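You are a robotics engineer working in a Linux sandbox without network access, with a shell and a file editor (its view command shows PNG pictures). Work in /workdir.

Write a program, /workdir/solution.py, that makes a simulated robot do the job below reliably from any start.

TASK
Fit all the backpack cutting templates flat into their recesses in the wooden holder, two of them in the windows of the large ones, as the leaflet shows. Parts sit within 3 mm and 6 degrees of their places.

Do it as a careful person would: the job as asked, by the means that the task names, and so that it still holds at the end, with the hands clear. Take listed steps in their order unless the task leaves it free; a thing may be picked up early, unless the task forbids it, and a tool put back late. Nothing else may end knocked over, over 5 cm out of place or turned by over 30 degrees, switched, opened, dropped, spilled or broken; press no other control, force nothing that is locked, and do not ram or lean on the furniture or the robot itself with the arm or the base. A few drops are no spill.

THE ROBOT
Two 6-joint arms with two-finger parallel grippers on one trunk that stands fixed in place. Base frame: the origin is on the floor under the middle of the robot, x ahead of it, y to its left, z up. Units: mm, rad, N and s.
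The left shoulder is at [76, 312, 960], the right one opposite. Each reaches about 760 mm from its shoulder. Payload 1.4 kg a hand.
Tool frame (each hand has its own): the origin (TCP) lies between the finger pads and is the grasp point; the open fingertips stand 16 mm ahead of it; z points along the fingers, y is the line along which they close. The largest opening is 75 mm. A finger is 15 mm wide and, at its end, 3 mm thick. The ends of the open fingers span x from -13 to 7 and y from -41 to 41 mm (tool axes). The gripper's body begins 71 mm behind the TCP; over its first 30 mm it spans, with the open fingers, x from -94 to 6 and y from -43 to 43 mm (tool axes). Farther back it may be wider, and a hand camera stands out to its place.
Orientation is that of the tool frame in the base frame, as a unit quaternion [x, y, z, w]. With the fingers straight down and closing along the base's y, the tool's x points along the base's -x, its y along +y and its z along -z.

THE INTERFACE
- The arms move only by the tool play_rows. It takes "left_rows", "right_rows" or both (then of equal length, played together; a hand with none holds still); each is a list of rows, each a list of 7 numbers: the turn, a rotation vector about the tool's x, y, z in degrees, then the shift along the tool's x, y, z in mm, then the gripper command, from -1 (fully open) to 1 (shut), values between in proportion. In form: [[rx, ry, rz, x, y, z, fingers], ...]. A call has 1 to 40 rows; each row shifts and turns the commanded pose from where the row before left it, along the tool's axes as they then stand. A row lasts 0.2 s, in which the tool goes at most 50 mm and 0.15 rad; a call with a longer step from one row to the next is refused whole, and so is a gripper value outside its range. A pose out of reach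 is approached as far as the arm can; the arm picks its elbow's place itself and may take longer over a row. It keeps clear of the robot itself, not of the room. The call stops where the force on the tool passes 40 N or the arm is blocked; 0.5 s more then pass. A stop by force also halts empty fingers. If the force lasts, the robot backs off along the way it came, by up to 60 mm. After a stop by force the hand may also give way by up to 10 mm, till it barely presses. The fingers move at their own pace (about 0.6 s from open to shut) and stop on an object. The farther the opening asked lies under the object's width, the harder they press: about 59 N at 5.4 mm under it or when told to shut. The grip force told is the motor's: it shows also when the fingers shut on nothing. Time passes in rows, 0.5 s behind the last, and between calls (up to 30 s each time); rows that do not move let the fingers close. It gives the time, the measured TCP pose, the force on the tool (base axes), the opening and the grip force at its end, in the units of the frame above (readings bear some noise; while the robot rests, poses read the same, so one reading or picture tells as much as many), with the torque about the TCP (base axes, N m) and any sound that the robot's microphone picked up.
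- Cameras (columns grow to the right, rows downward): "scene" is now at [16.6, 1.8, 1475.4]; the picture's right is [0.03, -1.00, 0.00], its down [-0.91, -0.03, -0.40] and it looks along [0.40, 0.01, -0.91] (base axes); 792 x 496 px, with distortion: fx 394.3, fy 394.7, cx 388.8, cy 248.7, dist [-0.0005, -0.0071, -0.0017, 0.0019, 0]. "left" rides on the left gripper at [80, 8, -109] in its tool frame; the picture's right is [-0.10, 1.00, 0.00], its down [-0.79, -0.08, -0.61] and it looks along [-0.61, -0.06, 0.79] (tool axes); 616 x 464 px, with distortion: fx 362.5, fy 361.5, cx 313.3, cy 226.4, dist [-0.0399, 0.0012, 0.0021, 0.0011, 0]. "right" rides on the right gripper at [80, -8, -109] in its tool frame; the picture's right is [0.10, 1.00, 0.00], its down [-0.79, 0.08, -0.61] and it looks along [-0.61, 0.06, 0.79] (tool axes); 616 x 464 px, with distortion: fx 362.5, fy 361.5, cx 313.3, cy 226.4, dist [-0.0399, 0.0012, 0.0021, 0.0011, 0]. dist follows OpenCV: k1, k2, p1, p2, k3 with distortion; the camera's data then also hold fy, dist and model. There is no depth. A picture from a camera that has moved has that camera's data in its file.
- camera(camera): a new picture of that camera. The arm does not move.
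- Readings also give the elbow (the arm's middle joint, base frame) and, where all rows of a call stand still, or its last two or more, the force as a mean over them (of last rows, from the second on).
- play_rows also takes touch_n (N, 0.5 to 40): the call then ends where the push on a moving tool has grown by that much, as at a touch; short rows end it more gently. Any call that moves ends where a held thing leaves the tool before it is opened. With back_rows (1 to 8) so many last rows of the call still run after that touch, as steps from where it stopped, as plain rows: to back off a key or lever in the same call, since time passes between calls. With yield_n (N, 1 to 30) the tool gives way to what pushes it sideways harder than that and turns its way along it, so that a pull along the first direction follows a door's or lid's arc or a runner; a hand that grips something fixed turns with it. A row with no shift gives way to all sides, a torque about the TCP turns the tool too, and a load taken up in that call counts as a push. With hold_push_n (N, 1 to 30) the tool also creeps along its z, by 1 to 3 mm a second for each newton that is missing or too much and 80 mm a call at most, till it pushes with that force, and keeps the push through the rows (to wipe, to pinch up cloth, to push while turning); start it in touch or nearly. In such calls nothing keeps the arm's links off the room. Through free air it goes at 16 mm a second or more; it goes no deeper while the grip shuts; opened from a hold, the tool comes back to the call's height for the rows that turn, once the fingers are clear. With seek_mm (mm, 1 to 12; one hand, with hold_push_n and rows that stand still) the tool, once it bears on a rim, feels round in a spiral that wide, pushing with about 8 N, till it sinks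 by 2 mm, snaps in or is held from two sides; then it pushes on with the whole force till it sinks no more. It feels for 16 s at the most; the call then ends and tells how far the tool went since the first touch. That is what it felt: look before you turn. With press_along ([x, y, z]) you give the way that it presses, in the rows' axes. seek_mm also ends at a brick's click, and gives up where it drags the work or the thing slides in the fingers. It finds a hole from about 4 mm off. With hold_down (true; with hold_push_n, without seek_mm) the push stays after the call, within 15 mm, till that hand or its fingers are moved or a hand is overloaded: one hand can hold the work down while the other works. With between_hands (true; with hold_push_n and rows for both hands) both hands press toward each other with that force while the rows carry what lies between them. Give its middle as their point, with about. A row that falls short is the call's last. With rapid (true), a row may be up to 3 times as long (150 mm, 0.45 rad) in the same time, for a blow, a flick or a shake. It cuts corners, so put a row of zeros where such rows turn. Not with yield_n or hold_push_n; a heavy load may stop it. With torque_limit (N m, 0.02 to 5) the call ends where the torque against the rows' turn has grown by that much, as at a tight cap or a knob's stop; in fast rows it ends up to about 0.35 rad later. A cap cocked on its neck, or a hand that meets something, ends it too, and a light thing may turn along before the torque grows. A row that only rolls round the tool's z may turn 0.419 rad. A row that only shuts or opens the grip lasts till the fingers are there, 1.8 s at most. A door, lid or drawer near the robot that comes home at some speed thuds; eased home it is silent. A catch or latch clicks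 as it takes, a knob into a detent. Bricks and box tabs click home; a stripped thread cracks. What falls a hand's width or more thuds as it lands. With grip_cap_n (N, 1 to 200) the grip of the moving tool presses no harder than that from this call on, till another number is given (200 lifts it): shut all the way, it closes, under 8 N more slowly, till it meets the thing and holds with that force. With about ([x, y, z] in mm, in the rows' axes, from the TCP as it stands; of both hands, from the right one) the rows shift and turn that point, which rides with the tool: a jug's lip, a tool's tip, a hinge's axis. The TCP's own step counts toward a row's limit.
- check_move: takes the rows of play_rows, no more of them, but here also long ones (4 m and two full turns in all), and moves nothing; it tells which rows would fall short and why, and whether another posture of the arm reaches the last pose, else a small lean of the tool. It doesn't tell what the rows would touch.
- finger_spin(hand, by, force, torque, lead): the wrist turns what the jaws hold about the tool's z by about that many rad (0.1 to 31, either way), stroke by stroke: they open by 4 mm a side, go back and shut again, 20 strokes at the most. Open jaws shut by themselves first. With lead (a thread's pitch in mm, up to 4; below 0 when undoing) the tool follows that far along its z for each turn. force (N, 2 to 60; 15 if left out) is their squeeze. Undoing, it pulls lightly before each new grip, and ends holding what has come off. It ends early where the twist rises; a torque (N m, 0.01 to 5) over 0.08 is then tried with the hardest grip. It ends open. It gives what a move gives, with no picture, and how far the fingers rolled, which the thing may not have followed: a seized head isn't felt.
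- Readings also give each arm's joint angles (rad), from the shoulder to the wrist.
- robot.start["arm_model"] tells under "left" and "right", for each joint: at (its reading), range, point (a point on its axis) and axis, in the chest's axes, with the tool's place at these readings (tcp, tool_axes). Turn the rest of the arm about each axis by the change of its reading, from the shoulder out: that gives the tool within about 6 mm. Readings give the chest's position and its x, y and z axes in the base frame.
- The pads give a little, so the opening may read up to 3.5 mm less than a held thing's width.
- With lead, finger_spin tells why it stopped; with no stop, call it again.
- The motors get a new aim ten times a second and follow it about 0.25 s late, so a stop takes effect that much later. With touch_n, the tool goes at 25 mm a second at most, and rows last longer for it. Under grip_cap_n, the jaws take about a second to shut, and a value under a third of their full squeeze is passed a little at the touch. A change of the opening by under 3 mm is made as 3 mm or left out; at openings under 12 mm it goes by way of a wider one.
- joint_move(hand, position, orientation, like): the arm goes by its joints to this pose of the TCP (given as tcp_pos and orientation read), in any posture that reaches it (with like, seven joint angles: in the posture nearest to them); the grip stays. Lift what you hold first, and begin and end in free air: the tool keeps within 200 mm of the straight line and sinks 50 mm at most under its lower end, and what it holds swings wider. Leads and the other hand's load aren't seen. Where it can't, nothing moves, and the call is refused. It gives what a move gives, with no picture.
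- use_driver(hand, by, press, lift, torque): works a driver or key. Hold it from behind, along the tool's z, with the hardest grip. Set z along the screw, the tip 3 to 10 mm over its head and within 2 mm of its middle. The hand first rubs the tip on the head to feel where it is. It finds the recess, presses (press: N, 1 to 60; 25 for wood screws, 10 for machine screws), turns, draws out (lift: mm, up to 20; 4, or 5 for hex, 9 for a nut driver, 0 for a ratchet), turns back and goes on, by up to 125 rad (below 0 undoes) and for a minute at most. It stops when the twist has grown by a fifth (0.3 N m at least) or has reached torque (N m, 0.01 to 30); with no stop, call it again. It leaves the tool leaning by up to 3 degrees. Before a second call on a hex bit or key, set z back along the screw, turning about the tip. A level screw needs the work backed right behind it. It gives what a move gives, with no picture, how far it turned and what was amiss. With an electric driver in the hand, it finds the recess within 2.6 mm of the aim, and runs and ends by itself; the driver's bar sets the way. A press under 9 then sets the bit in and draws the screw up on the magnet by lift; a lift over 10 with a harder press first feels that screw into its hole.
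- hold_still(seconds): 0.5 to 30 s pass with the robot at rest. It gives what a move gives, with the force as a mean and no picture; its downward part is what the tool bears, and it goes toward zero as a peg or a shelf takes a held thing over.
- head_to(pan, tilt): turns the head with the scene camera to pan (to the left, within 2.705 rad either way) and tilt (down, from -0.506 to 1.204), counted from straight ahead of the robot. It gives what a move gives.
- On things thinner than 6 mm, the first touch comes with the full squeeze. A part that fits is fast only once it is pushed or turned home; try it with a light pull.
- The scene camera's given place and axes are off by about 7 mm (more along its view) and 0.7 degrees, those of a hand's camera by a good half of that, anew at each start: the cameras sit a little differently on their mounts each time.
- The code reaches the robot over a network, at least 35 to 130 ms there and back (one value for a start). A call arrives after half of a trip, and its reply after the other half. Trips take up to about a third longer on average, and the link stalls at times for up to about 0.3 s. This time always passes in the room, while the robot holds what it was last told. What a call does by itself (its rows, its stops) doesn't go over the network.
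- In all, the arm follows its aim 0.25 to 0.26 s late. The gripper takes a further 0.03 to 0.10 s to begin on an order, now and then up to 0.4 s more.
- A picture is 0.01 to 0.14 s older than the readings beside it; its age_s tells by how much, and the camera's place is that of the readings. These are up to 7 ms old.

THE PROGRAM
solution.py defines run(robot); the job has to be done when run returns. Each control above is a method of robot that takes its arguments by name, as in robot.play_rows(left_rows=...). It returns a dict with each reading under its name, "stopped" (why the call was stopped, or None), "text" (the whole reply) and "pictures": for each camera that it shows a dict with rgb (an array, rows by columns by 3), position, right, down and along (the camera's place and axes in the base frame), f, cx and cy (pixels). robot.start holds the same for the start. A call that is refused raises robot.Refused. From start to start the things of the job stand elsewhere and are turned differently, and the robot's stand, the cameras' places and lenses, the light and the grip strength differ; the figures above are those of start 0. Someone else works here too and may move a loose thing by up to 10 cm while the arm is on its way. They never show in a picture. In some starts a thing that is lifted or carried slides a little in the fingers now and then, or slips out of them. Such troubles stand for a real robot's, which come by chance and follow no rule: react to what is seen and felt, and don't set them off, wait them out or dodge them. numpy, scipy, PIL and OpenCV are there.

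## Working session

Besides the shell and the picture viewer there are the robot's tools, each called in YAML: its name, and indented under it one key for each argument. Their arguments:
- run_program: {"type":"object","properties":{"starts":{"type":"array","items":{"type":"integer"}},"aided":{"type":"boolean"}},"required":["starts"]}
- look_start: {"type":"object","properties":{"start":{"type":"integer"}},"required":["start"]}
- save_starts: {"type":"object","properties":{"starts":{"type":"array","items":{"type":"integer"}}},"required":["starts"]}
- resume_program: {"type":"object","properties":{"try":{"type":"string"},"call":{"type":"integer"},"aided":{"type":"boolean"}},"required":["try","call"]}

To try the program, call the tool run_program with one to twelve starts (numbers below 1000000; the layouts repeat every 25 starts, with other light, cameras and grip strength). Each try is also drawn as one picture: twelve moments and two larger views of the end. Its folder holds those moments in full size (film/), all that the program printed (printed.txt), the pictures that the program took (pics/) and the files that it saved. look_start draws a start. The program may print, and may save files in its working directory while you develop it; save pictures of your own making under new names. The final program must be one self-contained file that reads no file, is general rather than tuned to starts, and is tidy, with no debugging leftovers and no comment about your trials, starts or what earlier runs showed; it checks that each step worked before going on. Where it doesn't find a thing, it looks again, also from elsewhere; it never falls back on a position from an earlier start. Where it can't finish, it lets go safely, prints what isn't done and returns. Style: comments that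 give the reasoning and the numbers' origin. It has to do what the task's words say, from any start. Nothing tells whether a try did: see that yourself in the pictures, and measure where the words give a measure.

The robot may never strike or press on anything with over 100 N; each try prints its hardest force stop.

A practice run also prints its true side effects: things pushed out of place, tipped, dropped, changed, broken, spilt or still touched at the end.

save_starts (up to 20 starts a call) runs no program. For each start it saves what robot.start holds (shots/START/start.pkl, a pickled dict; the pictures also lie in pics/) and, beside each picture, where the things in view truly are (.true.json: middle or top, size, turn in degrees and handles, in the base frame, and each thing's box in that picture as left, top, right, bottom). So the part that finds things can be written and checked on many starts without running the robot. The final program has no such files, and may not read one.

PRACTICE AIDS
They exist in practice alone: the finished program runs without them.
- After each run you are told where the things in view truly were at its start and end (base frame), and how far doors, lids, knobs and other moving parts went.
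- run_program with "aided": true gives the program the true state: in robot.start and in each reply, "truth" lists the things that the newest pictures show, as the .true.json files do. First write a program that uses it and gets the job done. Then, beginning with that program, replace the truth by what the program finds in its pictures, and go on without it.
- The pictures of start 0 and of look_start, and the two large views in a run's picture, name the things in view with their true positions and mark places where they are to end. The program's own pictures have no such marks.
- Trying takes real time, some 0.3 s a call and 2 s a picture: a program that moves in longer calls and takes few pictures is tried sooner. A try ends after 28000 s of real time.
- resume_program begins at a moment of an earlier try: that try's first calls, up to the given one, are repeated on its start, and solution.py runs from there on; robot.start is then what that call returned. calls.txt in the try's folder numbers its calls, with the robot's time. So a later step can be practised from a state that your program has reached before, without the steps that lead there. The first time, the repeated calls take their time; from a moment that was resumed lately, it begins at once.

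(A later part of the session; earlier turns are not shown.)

```bash
cd /workdir; cat src/p5*; cat src/p7*
```

```text
# -------------------------------------------------------------------------------------- the arms

WIDE_OPEN = 75.0
# The robot refuses to bring a hand near the deck that its shoulders stand on, or near their drums.
# Their sizes, and these balls (x, y, z, radius) round camera, wrist and finger, are fitted to what
# check_move tells on some 700 ways toward the body; 19 in 20 of its stops come within 2 mm or later.
DECK, DRUM_RADIUS, DRUM_TOP = np.array([160, 423, 855]), 55, 1000
HAND_BALLS = np.array([(88, 0, -120, 22), (35, 0, -100, 25), (-55, 0, -115, 37), (-44, 0, -170, 36),
                       (-44, 0, -240, 45)])
FINGER_BALLS = np.array([(-71, 4, -63, 32), (-10, 12, -77, 27)])


def body_gap(side, joints, opening):
    """How far in mm the hand is from the robot's own body."""
    centres = np.concatenate([HAND_BALLS[:, :3]] + both_fingers(FINGER_BALLS[:, :3], opening))
    radii = np.r_[HAND_BALLS[:, 3], FINGER_BALLS[:, 3], FINGER_BALLS[:, 3]]
    centres = carry(forward(side, joints), centres)
    beyond = centres * [1, side, 1] - DECK
    deck = norm(np.maximum(beyond, 0)) + np.minimum(beyond.max(-1), 0)
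    drum = np.maximum(norm((centres - shoulder(side))[..., :2]) - DRUM_RADIUS, centres[..., 2] - DRUM_TOP)
    return (np.minimum(deck, drum) - radii).min(-1)


class Trouble(Exception):
    """A step did not work as planned."""


class Missing(Trouble):
    """A template has been sought everywhere in vain."""


class Arm:
    """One arm with its camera: where it truly is, and how to bring it where it should be.

    The readings differ from the truth by an offset in each joint and by a shift of the whole arm.
    Both are learnt from pictures of the holder.
    """

    # Likely sizes of the errors: the wrist's three make up the tool's 2 to 6 degrees, and the shift is
    # that of the scene camera, by which the world is laid out.
    ERRORS = np.r_[np.array([1, 1, 1, 4, 3, 4]) * DEG, spread(15, 1)]
    # How far friction leaves each joint short of its command, as measured in free air.
    DEAD_BAND = np.array([0.2, 0.8, 0.3, 0.15, 0.3, 0.25]) * DEG
    SHOULDER = np.eye(6)[1]                  # the joint that lifts and lowers the whole arm
    SIDES = np.array([1, -1, 1, -1, 1, 1])   # the way in which each joint goes last before a lowering

    def __init__(self, robot, name, side):
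        self.robot, self.name, self.side = robot, name, side
        self.read(robot.start)
        # Rows are steps from the commanded pose, so it is kept here; `in_step` says that it is known exactly.
        self.command, self.in_step, self.aperture = self.reading, False, WIDE_OPEN
        self.mount = inv(self.reading) @ View(robot.start["pictures"][name]).pose
        self.forget()
        self.held = self.in_hand = self.width = None   # the load, its pose in the tool frame, its width
        self.parking = backward(side, shift(230, 500 * side, 985) @ DOWN)   # out of the scene camera's way

    def read(self, reply):
        self.joints = np.delete(reply[self.name + "_joint angles"], 2)
        self.reading = forward(self.side, self.joints)
        # The joints are told in steps of 0.1 degrees, the position more finely.
        self.finer = reply[self.name + "_tcp_pos"] - self.reading[:3, 3]
        self.reading[:3, 3] += self.finer
        self.opening = reply[self.name + "_width"]

    @property
    def lost_load(self):
        """Whether the fingers have closed farther than the pads can give, which is 3.5 mm."""
        return self.opening < self.width - 4

    # ---- calibration

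    def forget(self):
        self.errors, self.doubt, self.sightings = np.zeros(12), np.diag(self.ERRORS ** 2), []

    def base(self, errors):
        return shift(shoulder(self.side)) @ to_pose(errors[..., 6:]) @ shift(-shoulder(self.side))

    def tool_at(self, joints, errors=None):
        """The tool's true pose at joint readings."""
        errors = self.errors if errors is None else errors
        return self.base(errors) @ forward(self.side, joints + errors[..., :6])

    def joints_for(self, tools):
        """Joint readings at which the tool truly is at these poses."""
        return backward(self.side, inv(self.base(self.errors)) @ tools) - self.errors[:6]

    def margins(self, tools, opening):
        """How far tool poses are from the joints' limits (rad), and from the robot's body (mm).

        The limits hold for the readings and also for the real joints, which follow from the tool's
        true pose in the base frame. The world is laid out by the scene camera and lies about 1 cm off
        that frame; the readings tell by how much, since they are true to 2 mm ahead of the shoulder.
        """
        joints = self.joints_for(tools)
        ahead = shift(shoulder(self.side) + [390, 0, 0]) @ DOWN
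        to_base = shift((ahead - self.tool_at(backward(self.side, ahead)))[:3, 3])
        return np.array([np.minimum(slack(joints), slack(backward(self.side, to_base @ tools))),
                         body_gap(self.side, joints, opening)])

    @property
    def tool(self):
        return shift(self.finer) @ self.tool_at(self.joints)

    def learn(self, camera):
        """Add a camera pose measured on the holder, and solve for the arm's errors anew."""
        self.sightings.append((self.joints, shift(-self.finer) @ camera))
        joints, cameras = map(np.array, zip(*self.sightings))
        tools = cameras @ inv(self.mount)
        noise = spread(1.0, 0.2)   # play in the joints, which no reading shows
        for _ in range(4):
            trials = self.errors + np.r_[np.zeros((1, 12)), np.diag(self.ERRORS) * 1e-3]
            misses = (to_six(inv(tools) @ self.tool_at(joints, trials[:, None])) / noise).reshape(13, -1)
            slope = (misses[1:] - misses[0]) / (self.ERRORS[:, None] * 1e-3)
            weight = np.repeat(1 / (1 + (misses[0].reshape(-1, 6) ** 2).sum(1) / 50), 6)
            self.doubt = np.linalg.inv(slope * weight @ slope.T + firm(self.ERRORS))
            self.errors = self.errors - self.doubt @ (slope * weight @ misses[0] + firm(self.ERRORS) @ self.errors)

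    def possible_cameras(self, count):
        """Samples of where the camera may be now, given what is still unknown of the arm."""
        errors = RNG.multivariate_normal(self.errors, self.doubt, count)
        return self.tool_at(self.joints, errors) @ scatter(count, 1.5, 0.3) @ self.mount

    def look(self):
        view = View(self.robot.camera(camera=self.name)["pictures"][self.name])
        view.pose = self.tool @ self.mount
        return view

    def hide_hand(self, view):
        """Mask the fingers, and the carriage that they ride on."""
        half = self.opening / 2 + 27
        fingers = [hull for part in FINGER_HULLS for hull in both_fingers(part, self.opening)]
        for body in fingers + [grid((8, -94), (-half, half), (-62, -110))]:
            view.hide(carry(inv(self.mount), body))
        return view

    # ---- motion

    def play(self, path, **options):
        """Command a row for each set of joint angles."""
        grip = float(np.clip(1 - 2 * self.aperture / WIDE_OPEN, -1, 1))
        poses = forward(self.side, np.array(path))
        for chunk in np.split(poses, range(40, len(poses), 40)):   # a call takes 40 rows at most
            steps = to_six(inv(np.r_[self.command[None], chunk[:-1]]) @ chunk)
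            rows = np.c_[steps[:, 3:] / DEG, steps[:, :3], np.full(len(chunk), grip)]
            reply = self.robot.play_rows(**{self.name + "_rows": rows.tolist()}, **options)
            self.read(reply)
            self.command = chunk[-1]
            stop = reply["stopped"] or ("out of reach" if "out of reach" in reply["text"] else None)
            if stop:
                # The robot has changed its commanded pose, to somewhere near the measured one.
                self.command, self.in_step = self.reading, False
                raise Trouble(f"the {self.name} arm was stopped: {stop}")

    @property
    def aim(self):
        """The commanded joint angles."""
        return backward(self.side, self.command)

    def between(self, start, end, speed):
        """Joint angles from after `start` to `end`, so that a row stays under `speed` mm and 0.12 rad."""
        line = forward(self.side, np.linspace(start, end, 21))
        steps = to_six(inv(line[:-1]) @ line[1:])
        rows = 20 * max(norm(steps[:, :3]).max() / speed, norm(steps[:, 3:]).max() / min(0.12, speed / 150))
        return list(np.linspace(start, end, int(rows) + 2)[1:])

    def jump(self, joints):
        """Go by the robot's own joint move, which also fixes the commanded pose anew."""
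        T = forward(self.side, joints)
        self.read(self.robot.joint_move(hand=self.name, position=T[:3, 3].tolist(),
                                        orientation=Rotation.from_matrix(T[:3, :3]).as_quat().tolist(),
                                        like=np.insert(joints, 2, 0).tolist()))
        self.command, self.in_step = T, True

    def shortfall(self, room, route):
        """By how much a route lacks room.

        It needs 25 mm over the things and 15 mm from the robot's body, but near its ends it may be as
        tight as they are.
        """
        path = np.array(route[:1] + [q for a, b in zip(route, route[1:]) for q in self.between(a, b, 8)])
        tools, opening = self.tool_at(path), max(self.opening, self.aperture)
        over = np.minimum(*room.clearance(tools, opening))
        if self.held:
            over = np.minimum(over, room.above(tools @ self.in_hand, self.held.points, room.far) + 8)
        free = np.array([over, body_gap(self.side, path, opening) + 10])
        wanted = [np.minimum(free[:, [i]], 20) - 3 + 0.25 * norm(tools[:, :3, 3] - tools[i, :3, 3]) for i in (0, -1)]
        return (np.minimum(np.minimum(*wanted), 25) - free).max()

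    def travel(self, room, goal):
        """Go to joint angles by the lowest clear way: straight, or raised and drawn back at the ends."""
        if not self.in_step:
            # Close to the robot's body a joint move is refused; rows still lead out, if less exactly.
            with suppress(self.robot.Refused):
                self.jump(self.joints)
        start = self.aim
        # Changes of the joints that raise the hand by 0 to 9 cm; the last two also draw it back, by 5 and 12 cm.
        raises = np.array([[0, 0, 0, 0, 0, 0], [0, -0.05, 0, 0.02, 0, 0], [0, -0.11, 0, 0.05, 0, 0],
                           [0, -0.2, 0.05, 0.05, 0, 0], [0, -0.35, 0.25, 0.05, 0, 0], [0, -0.65, 0.7, -0.1, 0, 0]])
        tried = []
        for i, j in sorted(grid(*[np.arange(len(raises))] * 2), key=lambda ij: (max(ij), sum(ij))):
            up, over = np.clip([start + raises[i], goal + raises[j]], JOINT_LOW + 0.03, JOINT_HIGH - 0.03)
            route = [start] + [up] * min(i, 1) + [over] * min(j, 1) + [goal]
            tried.append((self.shortfall(room, route), route))
            if tried[-1][0] <= 0:
                break
        route = min(tried, key=lambda way: way[0])[1]
        path = [q for a, b in zip(route, route[1:]) for q in self.between(a, b, 30)]
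        # Slow down at the end and lead by the dead band, so that the arm arrives and stays there.
        lead = self.DEAD_BAND * np.clip((goal - route[-2]) / (2 * DEG), -1, 1)
        last = path[-2] if len(path) > 1 else start
        self.play(path[:-1] + [(last + 2 * goal) / 3, goal + lead, goal + lead, goal])
        if not self.in_step:
            self.jump(goal)

    def glide(self, target, speed=8):
        """A short straight move in which each joint is led by its dead band from the start."""
        now, goal = self.joints_for(np.array([self.tool, target]))
        lead = np.sign(goal - now) * self.DEAD_BAND * (np.abs(goal - now) > 0.05 * DEG)
        path = [now + lead * 0.7] + [q + lead for q in self.between(now, goal, speed)] + [goal + lead, goal]
        self.play(self.between(self.aim, path[0], 30)[:-1] + path)

    def settle(self, target, mm):
        """Glide to a pose, and up to twice more while the readings miss it by over `mm`."""
        for _ in range(3):
            self.glide(target)
            miss = to_six(inv(self.tool) @ target)
            if norm(miss[:3]) < mm and norm(miss[3:]) < mm * 0.5 * DEG:
                return

    def poise(self, target, height):
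        """Stop `height` mm above a pose, so that the shoulder alone can lower the tool through it.

        The other five joints always come to their places from the same side. That takes up their
        play, and friction leaves each short by a known amount.
        """
        lead = self.DEAD_BAND * self.SIDES
        above = self.joints_for(target) + lead - self.dip(target, height)
        run_up = (2 * lead + 0.4 * DEG * self.SIDES) * (1 - self.SHOULDER)
        raised = self.aim + self.SHOULDER * np.minimum(0, above - self.aim)
        self.play(self.between(self.aim, raised, 15) + self.between(raised, above - run_up, 15)
                  + [above - share * run_up for share in (1, 0.6, 0.25, 0)])
        log("  poise", (self.joints - above + lead) / DEG)
        if np.abs(self.joints - above).max() > 3 * DEG:   # far more than friction explains
            raise Trouble(f"the {self.name} arm falls short of its aim")

    def dip(self, tool, mm):
        """The turn of the shoulder that lowers a tool by so much."""
        return self.SHOULDER * mm / norm((tool[:3, 3] - shoulder(self.side))[:2])

    def lower(self, target, beyond):
        """From 12 mm above it, go down through a pose as exactly as the arm can, and `beyond` mm farther.

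        The shoulder's lag, the largest, then changes only the time of passing. As the shoulder's way
        is an arc, the way is straight from 4 mm under the pose on.
        """
        self.poise(target, 12)
        through, deep = self.joints_for(np.array([target, shift(0, 0, 4 - beyond) @ target]))
        through = np.where(self.SHOULDER, through + self.DEAD_BAND, self.aim) + self.dip(target, 4)
        deep = through + deep - self.joints_for(target)
        self.play(self.between(self.aim, through, 8) + [through, (through + deep) / 2, deep])
        log("  read", sixd(inv(target) @ self.tool))

    def grip(self, aperture, **options):
        self.aperture = aperture
        self.play([self.aim], **options)



# -------------------------------------------------------------------------------------- planning
# Costs share one scale: 1 is a joint 0.1 rad from its limit, or a hand that leans by 25 degrees.

APPROACH, LIFT = 40.0, 32.0   # straight runs to a grasp and up from it; the lift clears other knobs
SPARE = 16.0                  # how much wider than their load the fingers open
REGRASP_COST = 2.5
FACE_COST = 2.5
TOPPLED = 70 * DEG            # a plate that leans more than this rests on its knob


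def hand_clears(t, grasps, width, extra=0.0):
    """Whether the hand, opened a little, stays 2 mm off the knob, and that and `extra` off the plate's faces."""
    points = carry(grasps, np.concatenate(hand_clouds(width + 5)))
    hit = np.abs(points[..., 2] - PLATE / 2) < PLATE / 2 + 2.2 + extra
    hit[hit] = t.covers(points[hit][:, :2], 2)
    hit |= (norm(points[..., :2]) < KNOB_RADIUS + 2) & (np.abs(points[..., 2] - KNOB_TOP / 2) < KNOB_TOP / 2 + 2)
    return ~hit.any(1)


def grasps_of(t):
    """Ways to hold a template: tool poses in its frame, the widths between the pads, and costs."""
    # The pads meet a thing 7 mm from their ends, or 4 mm where it lies too low for that.
    turn, pitch, shallow = grid(np.arange(0, 360, 7.5) * DEG, np.arange(-120, 121, 7.5) * DEG, (0, 1)).T
    hands = rot(1, -pitch) @ DOWN @ shift(-1, 0, -9 - 3.5 * shallow)
    # A wide plate stops fingertips that come too low. A narrow one would get between them, so they aim higher.
    narrow = t.outline.outside(np.zeros(2)) > -KNOB_RADIUS - SPARE / 2
    extra = 2.3 * narrow * (np.abs(pitch) < 50 * DEG)
    found, left = [], np.ones(len(turn), bool)
    for height in (15.8, 17.0, 18.2, 19.4, 20.6):   # on the knob, as low as the plate lets the fingers go
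        poses = shift(0, 0, height) @ rot(2, turn) @ hands
        good = left.copy()
        good[left] = hand_clears(t, poses[left], 2 * KNOB_RADIUS, extra[left, None])
        found.append((poses[good], 2 * KNOB_RADIUS, 0.25 * (height - 15.8 - extra[good]) + 1.5 * shallow[good]))
        left &= ~good
    # A toppled template may also be taken by two parallel edges of its plate.
    for out in t.outline.out:
        ends = (t.rim @ out).min(), (t.rim @ out).max()
        if (t.outline.out @ out).min() < -0.999 and np.ptp(ends) < WIDE_OPEN - 2 * SPARE:
            for aside in (-4, 0, 4):
                pads = rot(2, np.arctan2(*out[::-1]) - np.pi / 2) @ shift(aside, np.mean(ends), PLATE / 2)
                poses = pads @ hands[turn == 0]
                good = hand_clears(t, poses, np.ptp(ends))
                found.append((poses[good], np.ptp(ends), 0.5 + abs(aside) / 8 + shallow[turn == 0][good]))
    # Or by the plate's faces, 3 mm inside the rim and a finger's width off the knob.
    xy, out = t.outline.sample(8)
    pads = shift(at_height(xy - 3 * out, PLATE / 2)) @ rot(2, np.arctan2(*out.T[::-1])) @ rot(1, np.pi / 2)
    pads = pads[norm(pads[:, :2, 3]) > KNOB_RADIUS + 15, None, None] @ rot(2, np.array([[1], [-1]]) * np.pi / 2)
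    for less in (0, 1):
        poses = (pads @ hands[(turn == 0) & (shallow == less) & (np.abs(pitch) < 35 * DEG)]).reshape(-1, 4, 4)
        poses = poses[hand_clears(t, poses, PLATE)]
        found.append((poses, PLATE, np.full(len(poses), FACE_COST + 1.5 * less)))
    return (np.concatenate([f[0] for f in found]), np.concatenate([np.full(len(f[0]), f[1]) for f in found]),
            np.concatenate([f[2] for f in found]))


def strain(arm, tools):
    """The cost of working at tool poses. Near its limits an arm is coarse and has no room to correct.

    The gap to the body is known to about 7 mm, so a tight one is worth a try if nothing else is left.
    """
    opening = 2 * KNOB_RADIUS + SPARE + 8
    margins = arm.margins(tools, opening)
    near = margins[0] > 0.06
    for way in (shift(0, 0, LIFT) @ tools[near], tools[near] @ shift(0, 0, -APPROACH)):
        margins[:, near] = np.minimum(margins[:, near], arm.margins(way, opening) + [[0.02], [0]])
    angle, gap = margins
    return np.where((angle > 0.06) & (gap > -5), 0.1 / np.maximum(angle, 0.06) + 5 * np.exp(-gap / 7), np.inf)


def low_view(arm, tools, least):
    """The cost of a camera that looks at the fingertips from less than `least` above the level."""
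    sight = unit(tools[:, :3, :3] @ (arm.mount[:3, 3] - [0, 0, 9]))
    return (np.maximum(least - np.arcsin(sight[:, 2]), 0) / (10 * DEG)) ** 2


class Planner:
    """Chooses for one template the arm, the grasp, and whether to set it down on the way."""

    def __init__(self, arms, room, t, seat):
        self.arms, self.room, self.t = arms, room, t
        self.seats = seat @ rot(2, 2 * np.pi * np.arange(t.turns) / t.turns)
        t.grasps = t.grasps or grasps_of(t)
        self.grasps, self.widths, self.costs = t.grasps
        self.to_seat = {arm: self.seating(arm, self.grasps, self.widths).min(0) for arm in arms}
        self.flat_places = self.toppled_places = None

    def work(self, arm, tools, widths):
        """Strain, and costs for little room and for what has failed before.

        The fingertips may just touch other things; the rest of the hand keeps 5 mm off.
        """
        cost = strain(arm, tools)
        for failed in self.t.failures:
            cost += 3 * (norm(transposed(tools - failed)) < [0.3, 0.3, 0.3, 30]).all(1)
        for width in np.unique(widths):
            these = np.isfinite(cost) & (widths == width)
            tips, rest = np.minimum(*(self.room.clearance(tools[these] @ shift(0, 0, -back), width + SPARE)
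                                      for back in (0, APPROACH / 2)))
            cost[these] += np.where((tips > -1) & (rest > 5), np.exp(-tips / 2) + 3 * np.exp(-rest / 6), np.inf)
        return cost

    def taking(self, arm, tools, widths):
        """Costs of closing the fingers at tool poses, with a view of the template to check it by."""
        return self.work(arm, tools, widths) + low_view(arm, tools, 22 * DEG)

    def seating(self, arm, grasps, widths):
        """Costs by seat and grasp. Aiming at a recess needs a steeper view than taking a knob."""
        costs = np.array([self.work(arm, seat @ grasps, widths) for seat in self.seats])
        return costs + ((np.pi - lean(grasps)) / (27 * DEG)) ** 2 + low_view(arm, grasps, 33 * DEG)

    def rated(self, poses, finishing, count):
        """Resting places with the cost of going on from each, given each arm's costs after a grasp."""
        poses = RNG.permutation(poses)[:count]
        onward = np.full(len(poses), np.inf)
        for arm in self.arms:
            costs = finishing[arm] + self.costs
            for i in np.argsort(costs)[:60]:
                if np.isfinite(costs[i]):
                    tools = poses @ self.grasps[i]
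                    onward = np.minimum(onward, costs[i] + strain(arm, tools) + low_view(arm, tools, 22 * DEG))
        # The plain board is a better ground than the holder with its recesses.
        onward += self.room.height(poses[:, :3, 3]) > self.room.board[2, 3] + 1
        best = np.argsort(onward)[:count // 2]
        return poses[best], onward[best]

    def releases(self, arm, grasps, widths, before, places, may_tilt):
        """For each grasp the best way found to set the template down: cost, pose let go in, pose at rest.

        If the hand can't lean far enough, it lets go with the plate tilted on an edge, by up to 40
        degrees. That is short of the template's balance, so it settles flat.
        """
        places, onward = places
        result = np.full(len(grasps), np.inf), np.zeros((len(grasps), 4, 4)), np.zeros((len(grasps), 4, 4))
        usable = np.flatnonzero(np.isfinite(before))
        if len(usable) and len(places):
            i, j = RNG.choice(usable, 60000), RNG.integers(len(places), size=60000)
            away = unit(grasps[:, :2, 2])
            edge = rot(2, np.arctan2(*away.T[::-1])) @ shift((away @ self.t.rim.T).max(1), 0, 0)
            tilt = np.clip(np.pi - lean(grasps)[i] - RNG.uniform(20, 60, len(i)) * DEG, 0, 40 * DEG) * may_tilt
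            poses = places[j] @ edge[i] @ rot(1, tilt) @ inv(edge)[i]
            costs = REGRASP_COST + before[i] + onward[j] + (tilt / (25 * DEG)) ** 2
            order = np.argsort(costs + strain(arm, poses @ grasps[i]))[:5000]
            costs[order] += self.work(arm, poses[order] @ grasps[i[order]], widths[i[order]])
            order = order[np.argsort(-costs[order])]
            for out, values in zip(result, (costs[order], poses[order], places[j[order]])):
                out[i[order]] = values
        return result

    def laying_flat(self, arm, grasps, widths, before):
        """The best releases that leave the template flat, where either arm can take it on to its seat."""
        if self.flat_places is None:
            self.flat_places = self.rated(self.room.resting_places(self.t, np.eye(4)), self.to_seat, 4000)
        return self.releases(arm, grasps, widths, before, self.flat_places, True)

    def moving_toppled(self, arm, grasps, widths, before):
        """Like laying_flat, but the template stays toppled, where a better grasp can reach it."""
        if self.toppled_places is None:
            attitude = shift(-self.t.pose[:3, 3]) @ self.t.pose
            lying = shift(0, 0, -carry(attitude, self.t.points)[:, 2].min()) @ attitude @ self.grasps
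            tips, rest = (carry(lying, cloud)[..., 2].min(1) for cloud in hand_clouds(2 * KNOB_RADIUS + SPARE))
            clear = np.where((tips > 0) & (rest > 8), np.exp(-tips / 2), np.inf)
            finishing = {a: self.laying_flat(a, self.grasps, self.widths, clear)[0] for a in self.arms}
            self.toppled_places = self.rated(self.room.resting_places(self.t, attitude), finishing, 4000)
        return self.releases(arm, grasps, widths, before, self.toppled_places, False)

    def detours(self):
        """The ways to set the template down, each with the least that it can cost."""
        ways = [(self.laying_flat, REGRASP_COST + 1), (self.moving_toppled, 2 * REGRASP_COST + 3)]
        return ways if lean(self.t.pose) > TOPPLED else ways[:1]

    def pick(self):
        """Arm, grasp and width for the template as it lies, or None."""
        taking = {arm: self.taking(arm, self.t.pose @ self.grasps, self.widths) + self.costs for arm in self.arms}
        costs = np.array([taking[arm] + self.to_seat[arm] for arm in self.arms])
        for way, least in self.detours():
            if costs.min() > least:
                costs = np.minimum(costs, [way(arm, self.grasps, self.widths, taking[arm])[0] for arm in self.arms])
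        if not np.isfinite(costs.min()):
            return None
        which, i = np.unravel_index(costs.argmin(), costs.shape)
        log("  cost", round(costs.min(), 1))
        return self.arms[which], self.grasps[i], self.widths[i]

    def put(self, arm):
        """For the grasp in hand: the turn in which to seat it, or else the poses of its setting down."""
        held = arm, inv(arm.in_hand)[None], np.array([arm.width])
        costs = self.seating(*held)[:, 0]
        best = costs.min(), rot(2, 2 * np.pi * costs.argmin() / self.t.turns), None
        for way, least in self.detours():
            if best[0] > least:
                cost, release, rest = (a[0] for a in way(*held, np.zeros(1)))
                if cost < best[0]:
                    best = cost, None, (release, rest)
        return best[1:] if np.isfinite(best[0]) else (None, (self.t.pose, self.t.pose))   # else back where it was
```

```bash
cd /workdir; cat src/p2*; cat src/p4*; cat src/p6*
```

```text
# --------------------------------------------------------------------------------------- shapes
# All sizes were measured in close pictures of the set. An outline is a list of corners
# (x, y, radius), counter-clockwise. The holder's frame has its origin in the middle of its top
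# face, x along its length and y toward the row of tall recesses.

PLATE, KNOB_TOP, KNOB_RADIUS = 6.0, 24.0, 6.0   # the recesses are as deep as a plate is thick
GAP = 0.72                                      # between a template and the wall of its recess
STITCH_INSET = 3.0
HOLDER_SIZE, HOLDER_HEIGHT = np.array([352.0, 176.0]), 18.0
BOARD_SIZE, BOARD_HEIGHT = np.array([800.0, 220.0]), 18.0        # the cutting board under the holder
LEAFLET_SIZE, LEAFLET_LEAN = np.array([420.0, 297.0]), 27 * DEG  # it stands behind the board, leaning back

# What a point of a model looks like across its edge.
FALLING, ANY_STEP, LIGHT_LINE, DARK_LINE = range(4)
WHITE, BLACK = "white", "black"


class Outline:
    """A convex polygon with rounded corners."""

    def __init__(self, corners, grow=0.0):
        corners = np.array(corners, float)
        self.along = unit(np.roll(corners[:, :2], -1, 0) - corners[:, :2])
        self.out = np.c_[self.along[:, 1], -self.along[:, 0]]
        before = np.roll(self.out, 1, 0)
        mitre = (before + self.out) / (1 + (before * self.out).sum(1))[:, None]
        self.radius = np.maximum(corners[:, 2] + grow, 0.01)
        self.centre = corners[:, :2] + (grow - self.radius)[:, None] * mitre
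        fine, normal = self.sample(1.5)
        self.normals, first = np.unique(normal.round(3), axis=0, return_index=True)
        self.limits = (fine[first] * self.normals).sum(1)

    def sample(self, step):
        """Evenly spaced points on the outline and their outward normals."""
        angle = np.unwrap(np.arctan2(*np.r_[self.out[-1:], self.out].T[::-1]))
        ends = np.c_[angle[:-1], angle[1:]]
        sides = ((np.roll(self.centre, -1, 0) - self.centre) * self.along).sum(1)
        run = np.r_[0, np.cumsum(np.c_[self.radius * np.diff(angle), np.maximum(sides, 1e-6)].ravel())]
        count = max(8, round(run[-1] / step))
        s = (np.arange(count) + 0.5) * run[-1] / count
        piece = np.searchsorted(run, s) - 1
        i, straight = piece // 2, piece % 2
        a = np.interp(s, run, np.r_[ends.ravel(), angle[-1]])
        normal = np.c_[np.cos(a), np.sin(a)]
        slide = straight * (s - run[piece])
        return self.centre[i] + self.radius[i, None] * normal + slide[:, None] * self.along[i], normal

    def outside(self, xy):
        """Distance from the outline, below zero inside it."""
        return (xy @ self.normals.T - self.limits).max(-1)


def rectangle(size, radius):
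    return Outline([(x * size[0] / 2, y * size[1] / 2, radius) for x, y in ((-1, -1), (1, -1), (1, 1), (-1, 1))])


def moved(corners, dx, dy):
    return [(x + dx, y + dy, r) for x, y, r in corners]


def mirrored(corners):
    return [(-x, y, r) for x, y, r in corners[::-1]]


def tangents(normal):
    """Level directions along an outline, from its normals."""
    return at_height(np.stack([-normal[..., 1], normal[..., 0]], -1), 0)


def joined(count, pieces):
    """Stack pieces (points, directions, kind, weights) of an edge model for `count` poses."""
    sizes = [p[0].shape[-2] for p in pieces]
    points, directions = (np.concatenate([np.broadcast_to(p[k], (count, n, 3)) for p, n in zip(pieces, sizes)], 1)
                          for k in (0, 1))
    weights = np.concatenate([np.broadcast_to(p[3], (count, n)) for p, n in zip(pieces, sizes)], 1)
    return points, directions, np.repeat([p[2] for p in pieces], sizes), weights.astype(float)


class Template:
    """One template. Its frame lies on its underside, with z along the knob.

    `corners`, `knob` and `window` are given about a point that belongs at `slot` in the holder.
    It fits there in so many `turns`. `host` is the panel in whose window it goes.
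    """

    def __init__(self, name, colour, corners, knob, slot, window=None, turns=1, stitch=LIGHT_LINE, host=None):
        self.name, self.colour, self.turns, self.stitch_kind, self.host = name, colour, turns, stitch, host
        self.corners = moved(corners, -knob[0], -knob[1])
        self.outline = Outline(self.corners)
        self.stitch = Outline(self.corners, -STITCH_INSET)
        self.window = window and Outline(moved(window, -knob[0], -knob[1]), GAP)
        self.seat = shift(slot[0] + knob[0], slot[1] + knob[1], -PLATE)
        self.recess = Outline(moved(corners, *slot), GAP)
        # Points on the face (3 mm apart), within the plate (about 90, to test its colour), and on the edges.
        xy = grid(*[np.arange(-80, 80, 3.0) + 1.5] * 2)
        self.face = xy[self.covers(xy)]
        self.middle = np.r_[self.face.mean(0), PLATE / 2]
        xy = grid(*[np.arange(-80, 80, np.sqrt(len(self.face) / 10))] * 2)
        xy = xy[self.covers(xy, -0.3)]
        self.inner = at_height(xy, 1 + (PLATE - 2) * (np.arange(len(xy)) % 2)[:, None])
        self.rim = self.outline.sample(3)[0]
        self.size = norm(self.rim - self.middle[:2]).max()
        ring = KNOB_RADIUS * rot(2, np.arange(12) * np.pi / 6)[:, :2, 0]
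        self.plate_points = np.r_[at_height(self.rim, 0), at_height(self.rim, PLATE)]
        self.knob_points = np.concatenate([at_height(ring, z) for z in (PLATE, 12, 18, KNOB_TOP)])
        self.points = np.r_[self.plate_points, self.knob_points]
        self.hull = ConvexHull(self.points)
        self.samples, self.grasps = {}, None
        self.pose = None      # where it was last seen or put, in the world; None while it is lost
        self.hints = []       # places where it may be, each as (merit, point)
        self.failures = []    # tool poses with which it could not be taken or seated
        self.seated = False

    def place(self, pose):
        """Where the middle of its plate is at a pose."""
        return carry(pose, self.middle[None])[0]

    def covers(self, xy, margin=0.0):
        inside = self.outline.outside(xy) < margin
        return inside & (self.window.outside(xy) > -margin) if self.window else inside

    def attitudes(self, count):
        """Random ways to lie other than flat: leaning on an edge, or toppled onto a face of the hull."""
        a, b, c = np.moveaxis(self.points[self.hull.simplices], 1, 0)
        normals = self.hull.equations[:, :3]
        area = norm(np.cross(b - a, c - a)) * (normals[:, 2] > -0.9)
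        toppled = normals[RNG.choice(len(area), count // 2, p=area / area.sum())]
        tilt = np.r_[np.arccos(-toppled[:, 2]), RNG.uniform(8, 65, count // 2) * DEG]
        toward = np.r_[np.arctan2(toppled[:, 1], toppled[:, 0]), RNG.uniform(0, 2 * np.pi, count // 2)]
        return RNG.permutation(rot(2, RNG.uniform(0, 2 * np.pi, len(tilt))) @ rot(1, tilt) @ rot(2, -toward))

    def edges(self, eye, step, upper=1.0, lower=1.0):
        """The edges that show from each of the points `eye`, given in the template's frame.

        `upper` and `lower` weigh the plate's two rims against the stitching and the knob.
        """
        if step not in self.samples:
            spacing = step * np.sqrt(self.size / 30)
            rims = [self.outline.sample(spacing)]
            if self.window:
                xy, normal = self.window.sample(spacing)
                rims.append((xy, -normal))
            ring = rot(2, np.linspace(0, 2 * np.pi, max(8, round(38 / step)), endpoint=False))[:, :2, 0]
            self.samples[step] = [np.concatenate(a) for a in zip(*rims)], self.stitch.sample(spacing), ring
        (rim, out), (seam, seam_out), ring = self.samples[step]
        height = eye[:, 2:]
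        facing = ((eye[:, None, :2] - rim) * out).sum(-1) > 0
        above, below = height > PLATE, height < 0
        across = tangents(unit(eye[:, None, :2]))[..., :2] * KNOB_RADIUS
        levels = np.arange(PLATE + 4, KNOB_TOP - 1, step)[:, None]
        flanks = np.concatenate([at_height(s * across + 0 * levels, levels) for s in (1, -1)], 1)
        # An edge against the background always shows; one between two faces only in some light.
        points, directions, kinds, weights = joined(len(eye), [
            (at_height(rim, PLATE), tangents(out), ANY_STEP, upper * np.where(above & facing, 0.3, above | facing)),
            (at_height(rim, 0), tangents(out), ANY_STEP, lower * np.where(below & facing, 0.3, below | facing)),
            (at_height(seam, PLATE), tangents(seam_out), self.stitch_kind, unit(eye)[:, 2:] > 0.25),
            (at_height(ring * KNOB_RADIUS, KNOB_TOP - 0.2), tangents(ring), ANY_STEP,
             0.6 * ((height > KNOB_TOP) | (eye[:, :2] @ ring.T > 0))),
            (flanks, np.array([0, 0, 1.0]), ANY_STEP, 0.6 * (np.abs(unit(eye)[:, 2:]) < 0.9))])
        # Leave out what the knob hides of the plate and, seen from below, what the plate hides of the knob.
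        sight = unit(eye[:, None] - points)
        on_knob = points[..., 2] > PLATE + 1
        nearest = -(points[..., :2] * sight[..., :2]).sum(-1) / (norm(sight[..., :2]) ** 2 + 1e-6)
        nearest = np.clip(nearest, 0, (KNOB_TOP + 1 - points[..., 2]) / np.maximum(sight[..., 2], 1e-3))
        passing = points + nearest[..., None] * sight
        behind_knob = ~on_knob & (norm(passing[..., :2]) < KNOB_RADIUS + 1) & (passing[..., 2] > PLATE - 1)
        weights[behind_knob] = 0
        if (height < PLATE).any():
            down = (PLATE / 2 - points[..., 2]) / np.minimum(sight[..., 2], -1e-3)
            crossing = (points + down[..., None] * sight)[on_knob][:, :2]
            weights[on_knob] *= ~self.covers(crossing, 1.5)
        return points, directions, kinds, weights

    def top_edges(self, eye, step):
        """What shows of a template that is sunk in its recess."""
        return self.edges(eye, step, lower=0)

    def marks(self, eye, step):
        """Stitching and knob, which tell a template from an empty recess of its shape."""
        return self.edges(eye, step, upper=0, lower=0)


def make_templates():
    """The set, in the order of the leaflet. A colour is a hue in degrees and a strength, see CHROMA."""
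    gusset = [(-18, -45, 3), (18, -45, 3), (18, 45, 3), (-18, 24.5, 8)]
    strap = [(-11, -50, 3), (2, -50, 3), (11, 34, 3), (-11, 50, 3)]
    patch = [(0, -19, 3.5), (19, 0, 3.5), (0, 19, 3.5), (-19, 0, 3.5)]
    pocket = [(-25, -20, 3), (25, -20, 3), (25, 20, 15), (-25, 20, 15)]
    handle = [(-26, -11, 2), (26, -11, 2), (36, 0, 2), (26, 11, 2), (-26, 11, 2), (-36, 0, 2)]
    front = Template("front panel", (173, 0.3), [(-39, -52, 10), (39, -52, 10), (31, 52, 20), (-31, 52, 20)],
                     (0, 26), (48, 26), window=moved(pocket, 0, -19))
    back = Template("back panel", (-114, 0.27), [(-39, -52, 3), (39, -52, 3), (39, 52, 26), (-39, 52, 26)],
                    (0, -20), (-48, 26), window=moved(patch, 0, 22))
    return [
        front, back,
        Template("lash patch", WHITE, patch, (0, 0), (-48, 48), turns=4, stitch=DARK_LINE, host=back),
        Template("front pocket", (83, 0.65), pocket, (0, 0), (48, 7), stitch=DARK_LINE, host=front),
        Template("left gusset", (65, 0.7), gusset, (0, -6), (-115, 26)),
        Template("right gusset", (-38, 0.22), mirrored(gusset), (0, -6), (115, 26)),
        Template("left strap", (36, 0.62), strap, (-1, 10), (-154, 26)),
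        Template("right strap", (-153, 0.5), mirrored(strap), (1, 10), (154, 26)),
        Template("handle", BLACK, handle, (0, 0), (110, -58), turns=2),
        Template("side pocket", (3, 0.22), [(-17, -17, 8), (17, -17, 8), (22, 17, 2), (-22, 17, 2)],
                 (0, 0), (-105, -58), stitch=DARK_LINE),
        Template("bag floor", (54, 0.3), [(-39, -19, 14), (39, -19, 14), (39, 19, 3), (-39, 19, 3)],
                 (0, 0), (0, -58))]


class Holder:
    """The holder's edges, and points on its light top and in its dark recesses."""

    def __init__(self, templates):
        self.outline, self.templates = rectangle(HOLDER_SIZE, 6), templates
        self.cut = [t for t in templates if not t.host]
        xy = grid(np.arange(-173, 174, 7.2), np.arange(-84, 85, 7.0))
        distance = np.min([t.recess.outside(xy) for t in self.cut], 0)
        clear = np.abs(distance) > 1.5
        self.face, self.shade = at_height(xy[clear], 0), np.sign(distance[clear])
        self.pose = None

    def edges(self, eye, step):
        xy, out = self.outline.sample(step)
        facing = ((eye[:, None, :2] - xy) * out).sum(-1) > 0
        pieces = [(at_height(xy, 0), tangents(out), ANY_STEP, np.where(facing, 0.3, 0.7))]
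        for t in self.cut:
            xy, out = t.recess.sample(step)
            wall_hidden = ((eye[:, None, :2] - xy) * out).sum(-1) > 0
            pieces.append((at_height(xy, 0), tangents(out), FALLING, np.where(wall_hidden, 1.0, 0.5)))
        return joined(len(eye), pieces)


def sheet_edges(size):
    """The outline of a light rectangle on a darker ground."""
    xy, out = rectangle(size, 1).sample(8)
    return lambda eye, step: joined(len(eye), [(at_height(xy, 0), tangents(-out), FALLING, 1)])


# One finger in the tool frame, with y counted from its pad. The first list follows its outline
# as the hand camera sees it; the others are hulls of its lower and upper half.
FINGER_OUTLINE = np.array([(7.2, 22.15, -46.3), (7.0, 7.45, -10.5), (7.1, 2.53, 16.8), (6.4, 0.07, 16.2),
                           (-3.8, 0.1, 16.3), (-16.4, 0, 1.5), (-41.5, 1.6, -26.5)])
FINGER_WAIST = [(x, y, -10.5) for x in (7, -28) for y in (0, 7.5)]
FINGER_HULLS = [np.array(FINGER_WAIST + [(x, y, 16.5) for x in (7, -4.2) for y in (0, 2.6)]),
                np.array(FINGER_WAIST + [(7, 22.5, -46), (7, 25.5, -56), (7, 25, -66), (7, 0, -66), (-56, 0, -36),
                                         (-94, 0, -53), (-94, 25, -60)])]


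def both_fingers(points, opening):
    return [(points + [0, opening / 2, 0]) * [1, side, 1] for side in (1, -1)]


def finger_edges(opening):
    """The edge model of both fingers, with a point about every 2 mm."""
    pieces = []
    for line in both_fingers(FINGER_OUTLINE, opening):
        for a, b, count in zip(line, line[1:], (24, 14, 2, 5, 10, 14)):
            pieces.append((np.linspace(a, b, count + 2)[1:-1], unit(b - a), ANY_STEP, 1))
    return lambda eye, step: joined(len(eye), pieces)



# ------------------------------------------------------------------------------------ the room

def hull_cloud(corners, spacing):
    """Points on the surface of a convex body, about `spacing` apart."""
    corners = np.array(corners, float)
    points = []
    for a, b, c in corners[ConvexHull(corners).simplices]:
        n = int(max(norm(b - a), norm(c - a), norm(c - b)) / spacing) + 1
        points += [a + (b - a) * i / n + (c - a) * j / n for i in range(n + 1) for j in range(n + 1 - i)]
    points = np.r_[corners, points]
    first = np.unique((points / spacing).round(), axis=0, return_index=True)[1]
    return points[np.union1d(first, np.arange(len(corners)))]


TIP_CLOUD, ROOT_CLOUD = hull_cloud(FINGER_HULLS[0], 5), hull_cloud(FINGER_HULLS[1], 14)
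# Boxes round the gripper's body (as the robot's description gives it), the camera, and the wrist's motors.
BODY_CLOUD = np.concatenate([hull_cloud(grid(*box), 30) for box in (
    ((-94, 7), (-43, 43), (-101, -62)), ((72, 106), (-22, 22), (-136, -100)), ((-85, 0), (-42, 42), (-270, -101)))])


def hand_clouds(opening):
    """Points on the ends of the fingers, and on the rest of the hand."""
    roots = both_fingers(ROOT_CLOUD[ROOT_CLOUD[:, 2] < -12], opening)
    return np.concatenate(both_fingers(TIP_CLOUD, opening)), np.concatenate(roots + [BODY_CLOUD])


class Room:
    """Height maps of the work place.

    `ground` is table, board and holder, `footing` the part of it that surely bears a thing, and
    `near` and `far` are all that stands in the way, widened by 2 and by 10 mm.
    """

    CELL, ORIGIN, SHAPE = 2.0, np.array([0.0, -1000.0]), (600, 1000)

    def __init__(self, holder, board, leaflet, templates):
        self.cells = self.ORIGIN + self.CELL * grid(*map(np.arange, self.SHAPE)).reshape(self.SHAPE + (2,))
        self.board, self.leaflet, self.table = board, leaflet, board[2, 3] - BOARD_HEIGHT
        self.levels = holder.pose[2, 3], board[2, 3], self.table
        self.ground = np.full(self.SHAPE, self.table, "f4")
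        self.ground[(np.abs(self.local(board)) < BOARD_SIZE / 2).all(-1)] = board[2, 3]
        xy = self.local(holder.pose)
        on_holder = (np.abs(xy) < HOLDER_SIZE / 2).all(-1)
        self.ground[on_holder] = holder.pose[2, 3]
        footing, things = self.ground.copy(), self.ground.copy()
        for t in holder.templates:
            if not t.seated:
                footing[on_holder] -= PLATE * (t.recess.outside(xy[on_holder]) < 0)
        # The leaflet is known only from the scene camera, so it gets a margin of 15 to 20 mm.
        x, y = np.moveaxis(self.local(leaflet) + [0, 20], -1, 0)
        behind = (np.abs(x) < LEAFLET_SIZE[0] / 2 + 15) & (y > 0)
        things[behind] = np.maximum(things[behind], self.table + np.minimum(y[behind] / np.tan(LEAFLET_LEAN), 300))
        for t in templates:
            if t.pose is not None:
                body = carry(t.pose, np.r_[t.points, at_height(t.face, PLATE), [(0, 0, KNOB_TOP)]])
                np.maximum.at(things, self.index(body), body[:, 2])
        self.footing = cv2.erode(footing, disc(3))
        self.near, self.far = cv2.dilate(things, disc(3)), cv2.dilate(things, disc(11))
        # Points on bare board and table, for the white balance.
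        xy = grid(np.arange(-450, 451, 10.0), np.arange(-140, 141, 10.0))
        around = carry(board, at_height(xy, 0))
        self.plain = around[self.far[self.index(around)] < board[2, 3] + 1]

    def local(self, pose):
        """The map's cells in a level frame."""
        return (self.cells - pose[:2, 3]) @ pose[:2, :2]

    def index(self, points):
        cell = np.clip(((points[..., :2] - self.ORIGIN) / self.CELL).round().astype(int), 0, np.array(self.SHAPE) - 1)
        return cell[..., 0], cell[..., 1]

    def height(self, points):
        return self.ground[self.index(points)]

    def may_lie(self, point):
        """Whether a point is on the table within a hand's length of the board, and not on the leaflet."""
        x, y, _ = carry(inv(self.board), point[None])[0]
        aside, behind, _ = carry(inv(self.leaflet), point[None])[0]
        return abs(x) < 620 and -200 < y < 260 and (behind < 0 or abs(aside) > LEAFLET_SIZE[0] / 2 + 10)

    def above(self, poses, cloud, heights):
        """For each pose, the least height of a body's points above a map."""
        points = carry(poses, cloud)
        return (points[..., 2] - heights[self.index(points)]).min(-1)

    def clearance(self, tools, opening):
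        """Free height under the ends of the fingers, and under the rest of the hand."""
        tips, rest = hand_clouds(opening)
        return self.above(tools, tips, self.near), self.above(tools, rest, self.far)

    def way_out(self, t):
        """The shortest step that draws a template clear of the board, which has a gap under its edges."""
        plate = carry(inv(self.board) @ t.pose, t.plate_points)
        low = plate[plate[:, 2] < -BOARD_HEIGHT / 2, :2]
        ways = rot(2, np.arange(4) * np.pi / 2)[:, :2, 0]
        steps = (np.abs(ways) @ BOARD_SIZE / 2 + 8 - low @ ways.T).max(0, initial=0)
        return self.board[:3, :2] @ ways[steps.argmin()] * min(steps.min(), t.size)

    def resting_places(self, t, attitude):
        """Poses in this attitude that board or holder bear safely, with 10 mm free all round."""
        x, y, turn = grid(np.arange(-380, 381, 12.0), np.arange(-95, 96, 12.0), np.arange(0, 360, 15) * DEG).T
        body = np.r_[t.plate_points[::3], at_height(t.face[::3], 0), t.knob_points[::3]]
        body = carry(attitude, body)
        poses = self.board @ shift(x, y, 0) @ rot(2, turn)
        cells = self.index(carry(poses, body))
        level = self.far[cells].max(1)
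        borne = self.footing[cells] > level[:, None] - 1
        good = borne.all(1)
        if lean(attitude) == 0:
            # A flat plate may bridge and overhang, if it is borne on every side of its middle.
            sides = (body - t.middle) @ rot(2, np.arange(8) * np.pi / 4)[:, :3, 0].T > 0.3 * t.size
            good |= (borne.astype("f4") @ sides > 1).all(1)
        good &= level > self.table + 1
        return shift(0, 0, level[good] - self.board[2, 3] - body[:, 2].min()) @ poses[good] @ attitude


# ------------------------------------------------------------------------- finding the templates

# Two axes across the grey of log RGB. Shade moves a colour only a little in their plane.
CHROMA = np.array([[1, -1, 0] / np.sqrt(2), [1, 1, -2] / np.sqrt(6)], "f4")
# How far a fit may move from its guess.
LYING_FLAT = firm(spread([15, 15, 2.5], [0.5, 0.5, 20]))
LYING_ANYHOW = firm(spread(10, 15))
SURE, LIKELY, FAINT = 0.62, 0.3, 0.2   # merits: beyond doubt, enough if two pictures agree, worth a look
FLAT_BONUS = 0.08   # a free fit has three more ways to please the picture than a flat one


def soften(image, sigma):
    """A wide blur, at a quarter of the size."""
    return blur(cv2.resize(image.astype("f4"), None, fx=0.25, fy=0.25, interpolation=cv2.INTER_AREA), sigma / 4)


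class Finder:
    """Looks for templates anywhere in a hand camera's picture: by colour first, then by their edges."""

    def __init__(self, view, room, aim):
        self.view, self.room, self.aim, self.eye = view, room, aim, view.pose[:3, 3]
        self.scale = view.picture["f"] / norm(self.eye - aim)   # pixels per mm
        smooth = blur(view.solid, 1.2)
        self.grey, chroma = smooth.mean(2), smooth @ CHROMA.T
        # Board and table are grey, so their tint is that of the light and the camera.
        uv = view.pixels(room.plain)
        uv = uv[sample(view.free, uv) > 0.99]
        self.chroma = chroma - (np.median(sample(chroma, uv), 0) if len(uv) > 20 else 0)

    def tint(self, t):
        """For each pixel, how well it suits the template's plate (0 to 1)."""
        if t.colour in (WHITE, BLACK):
            shade = self.grey - np.log(110) if t.colour == WHITE else np.log(190) - self.grey
            return (np.clip(3 - norm(self.chroma) / 0.1, 0, 1) * np.clip(shade / 0.3, 0, 1)).astype("f4")
        hue, strength = t.colour
        along, across = np.moveaxis(self.chroma @ rot(2, hue * DEG)[:2, :2] / strength, -1, 0)
        return (np.clip(2 * (along - 2 * np.abs(across)), 0, 1) * np.clip(4.5 - 2 * along, 0, 1)).astype("f4")

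    def on_ground(self, uv):
        """The point, at a plate's height over holder, board or table, that a pixel shows."""
        ray = self.view.ray(uv)
        for level in self.room.levels:
            spot = self.eye + ray * (level + PLATE - self.eye[2]) / min(ray[2], -0.1)
            if self.room.height(spot) > level - 1:
                break
        return spot

    def spots(self, t, tint):
        """Places on the ground where the template may be, the likeliest first."""
        view, size = self.view, t.size * self.scale
        if t.colour in (WHITE, BLACK):
            # Board and table are as white and as black, but only a thing has edges that run all ways.
            edge = np.clip(view.contrast / 0.05 - 0.4, 0, 1) * cv2.erode(view.free, disc(7))
            clue = soften(edge, 8 * self.scale) - norm(soften(view.grain * edge[..., None], 8 * self.scale))
            clue *= soften(tint * view.free, 8 * self.scale) * soften(norm(self.chroma) < 0.2, 8 * self.scale) ** 2
        else:
            clue = soften(tint * view.free, size / 2.5) - soften(tint * view.free, size)
        peaks = np.argwhere((clue == cv2.dilate(clue, disc(size / 4))) & (clue > max(0.03, 0.25 * clue.max())))
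        return [self.on_ground(peak[::-1] * 4 + 1.5) for peak in peaks[np.argsort(-clue[tuple(peaks.T)])]]

    def laid(self, t, attitudes, spot):
        """Poses, in the camera's frame, that rest on the ground about in line with `spot`."""
        aside = at_height(RNG.normal(size=(len(attitudes), 2)), 0)
        rays = spot + aside * t.size / 4 - self.eye
        ground = self.room.height(spot + aside[::-1] * t.size / 2)
        offset = attitudes[:, :3, :3] @ t.middle
        height = ground + offset[:, 2] - carry(attitudes, t.points[t.hull.vertices])[..., 2].min(1)
        where = self.eye + rays * ((height - self.eye[2]) / rays[:, 2])[:, None]
        return inv(self.view.pose) @ shift(where - offset) @ attitudes

    def coloured(self, t, T, tint):
        """The share of the plate that has its colour, for poses in the camera's frame."""
        uv = self.view.project(carry(T, t.inner))
        seen = sample(self.view.free, uv)
        return (sample(tint, uv) * seen).sum(1) / (0.8 * seen.sum(1) + 0.2 * len(t.inner))

    def varied(self, t, poses, count, flat):
        """Offspring of good poses: slid, tilted or turned round, since a fit can catch on half the edges."""
        mm, degrees = ([t.size / 6] * 2 + [0], [0, 0, 6]) if flat else ([t.size / 6] * 2 + [3], [18, 18, 10])
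        turns = [rot(2, np.pi), rot(2, np.pi / 2)] + ([] if flat else [rot(0, np.pi), rot(1, np.pi)])
        turns = np.array(turns + [np.eye(4)] * 5)
        moves = turns[RNG.integers(len(turns), size=count)] @ scatter(count, mm, degrees)
        return poses[np.arange(count) % len(poses)] @ shift(t.middle) @ moves @ shift(-t.middle)

    def judge(self, t, tint):
        """A function that rates poses by edges, colour and plausibility; about 1 is a perfect match."""
        def merit(T, share, visible):
            # A template rests on the ground and can't stand on its knob. On the holder it must show
            # stitching and knob, since its empty recess has the same outline.
            poses = self.view.pose @ T
            gap = self.room.above(poses, t.points, self.room.ground)
            likely = np.where(lean(poses) > 155 * DEG, 0.5, 1) / (1 + (gap / 12) ** 4)
            on_holder = self.room.height(poses[:, :3, 3]) > self.room.levels[0] - 1
            if on_holder.any():
                likely[on_holder] *= np.clip(self.view.score(T[on_holder], t.marks, 3, 1.0)[0] / 0.2 - 0.75, 0, 1)
            # A quarter of any edges are met by chance, and a view from above shows 55 % of the model.
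            return (share - 0.25) / 0.75 * visible / 0.55 * np.minimum(0.4 + self.coloured(t, T, tint), 1) * likely
        return merit

    def breed(self, t, guesses, flat, tint):
        """Fit the guesses, keep the best that differ, vary them and repeat: the best pose and its merit."""
        view, prior, judge = self.view, LYING_FLAT if flat else LYING_ANYHOW, self.judge(t, tint)
        poses, merits = np.zeros((0, 4, 4)), np.zeros(0)
        for _ in range(3 if flat else 4):
            fitted, gained = view.sift(guesses, guesses, t.edges, prior, (8, 8, 5, 3), 4.0, judge)
            poses, merits = np.r_[poses, fitted], np.r_[merits, gained]
            order = np.argsort(-merits)[:60]
            marks = carry(poses[order], [(0, 0, 0), (0, 0, KNOB_TOP)])
            twin = np.tril(norm(marks[:, None] - marks).max(-1) < 3, -1).any(1)
            order = order[~twin][:12]
            poses, merits = poses[order], merits[order]
            guesses = self.varied(t, poses[:8], 64 if flat else 200, flat)
        T, merit = view.best_fit(poses, t.edges, prior, judge=judge)
        return view.pose @ T, merit + FLAT_BONUS * flat

    def search(self, t, radius, lowest=0):
        """The best pose within `radius` of the aim, and its merit. `lowest` 1 leaves the holder out."""
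        tint, neutral = self.tint(t), t.colour in (WHITE, BLACK)
        spots = [s for s in self.spots(t, tint) if self.room.may_lie(s) and norm(s - self.aim) < radius
                 and self.room.height(s) < self.room.levels[lowest] + 1]
        found = [(None, 0.0)]
        for flat in (True, False):
            for spot in spots[:4 if neutral else 3]:
                attitudes = rot(2, RNG.uniform(0, 2 * np.pi, 1500)) if flat else t.attitudes(3000)
                guesses = self.laid(t, attitudes, spot)
                if not neutral:
                    colour = self.coloured(t, guesses, tint)
                    if colour.max() < 0.4:
                        continue
                    guesses = guesses[np.argsort(-colour)]
                found.append(self.breed(t, guesses[:200 if flat else 600], flat, tint))
                if flat and found[-1][1] > SURE:
                    return found[-1]
        return max(found, key=lambda f: f[1])

    def check(self, t, pose):
        """Fit a pose known from another picture, to within the error of the arms: pose and merit."""
        flat = lean(pose) < 3 * DEG
        deviations = spread([4, 4, 2.5], [0.5, 0.5, 3]) if flat else spread(3.5, 4)
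        T = inv(self.view.pose) @ pose
        guesses = T @ to_pose(RNG.normal(size=(120, 6)) * deviations)
        T, merit = self.view.best_fit(guesses, t.edges, firm(deviations), T, judge=self.judge(t, self.tint(t)))
        return self.view.pose @ T, merit + FLAT_BONUS * flat
```

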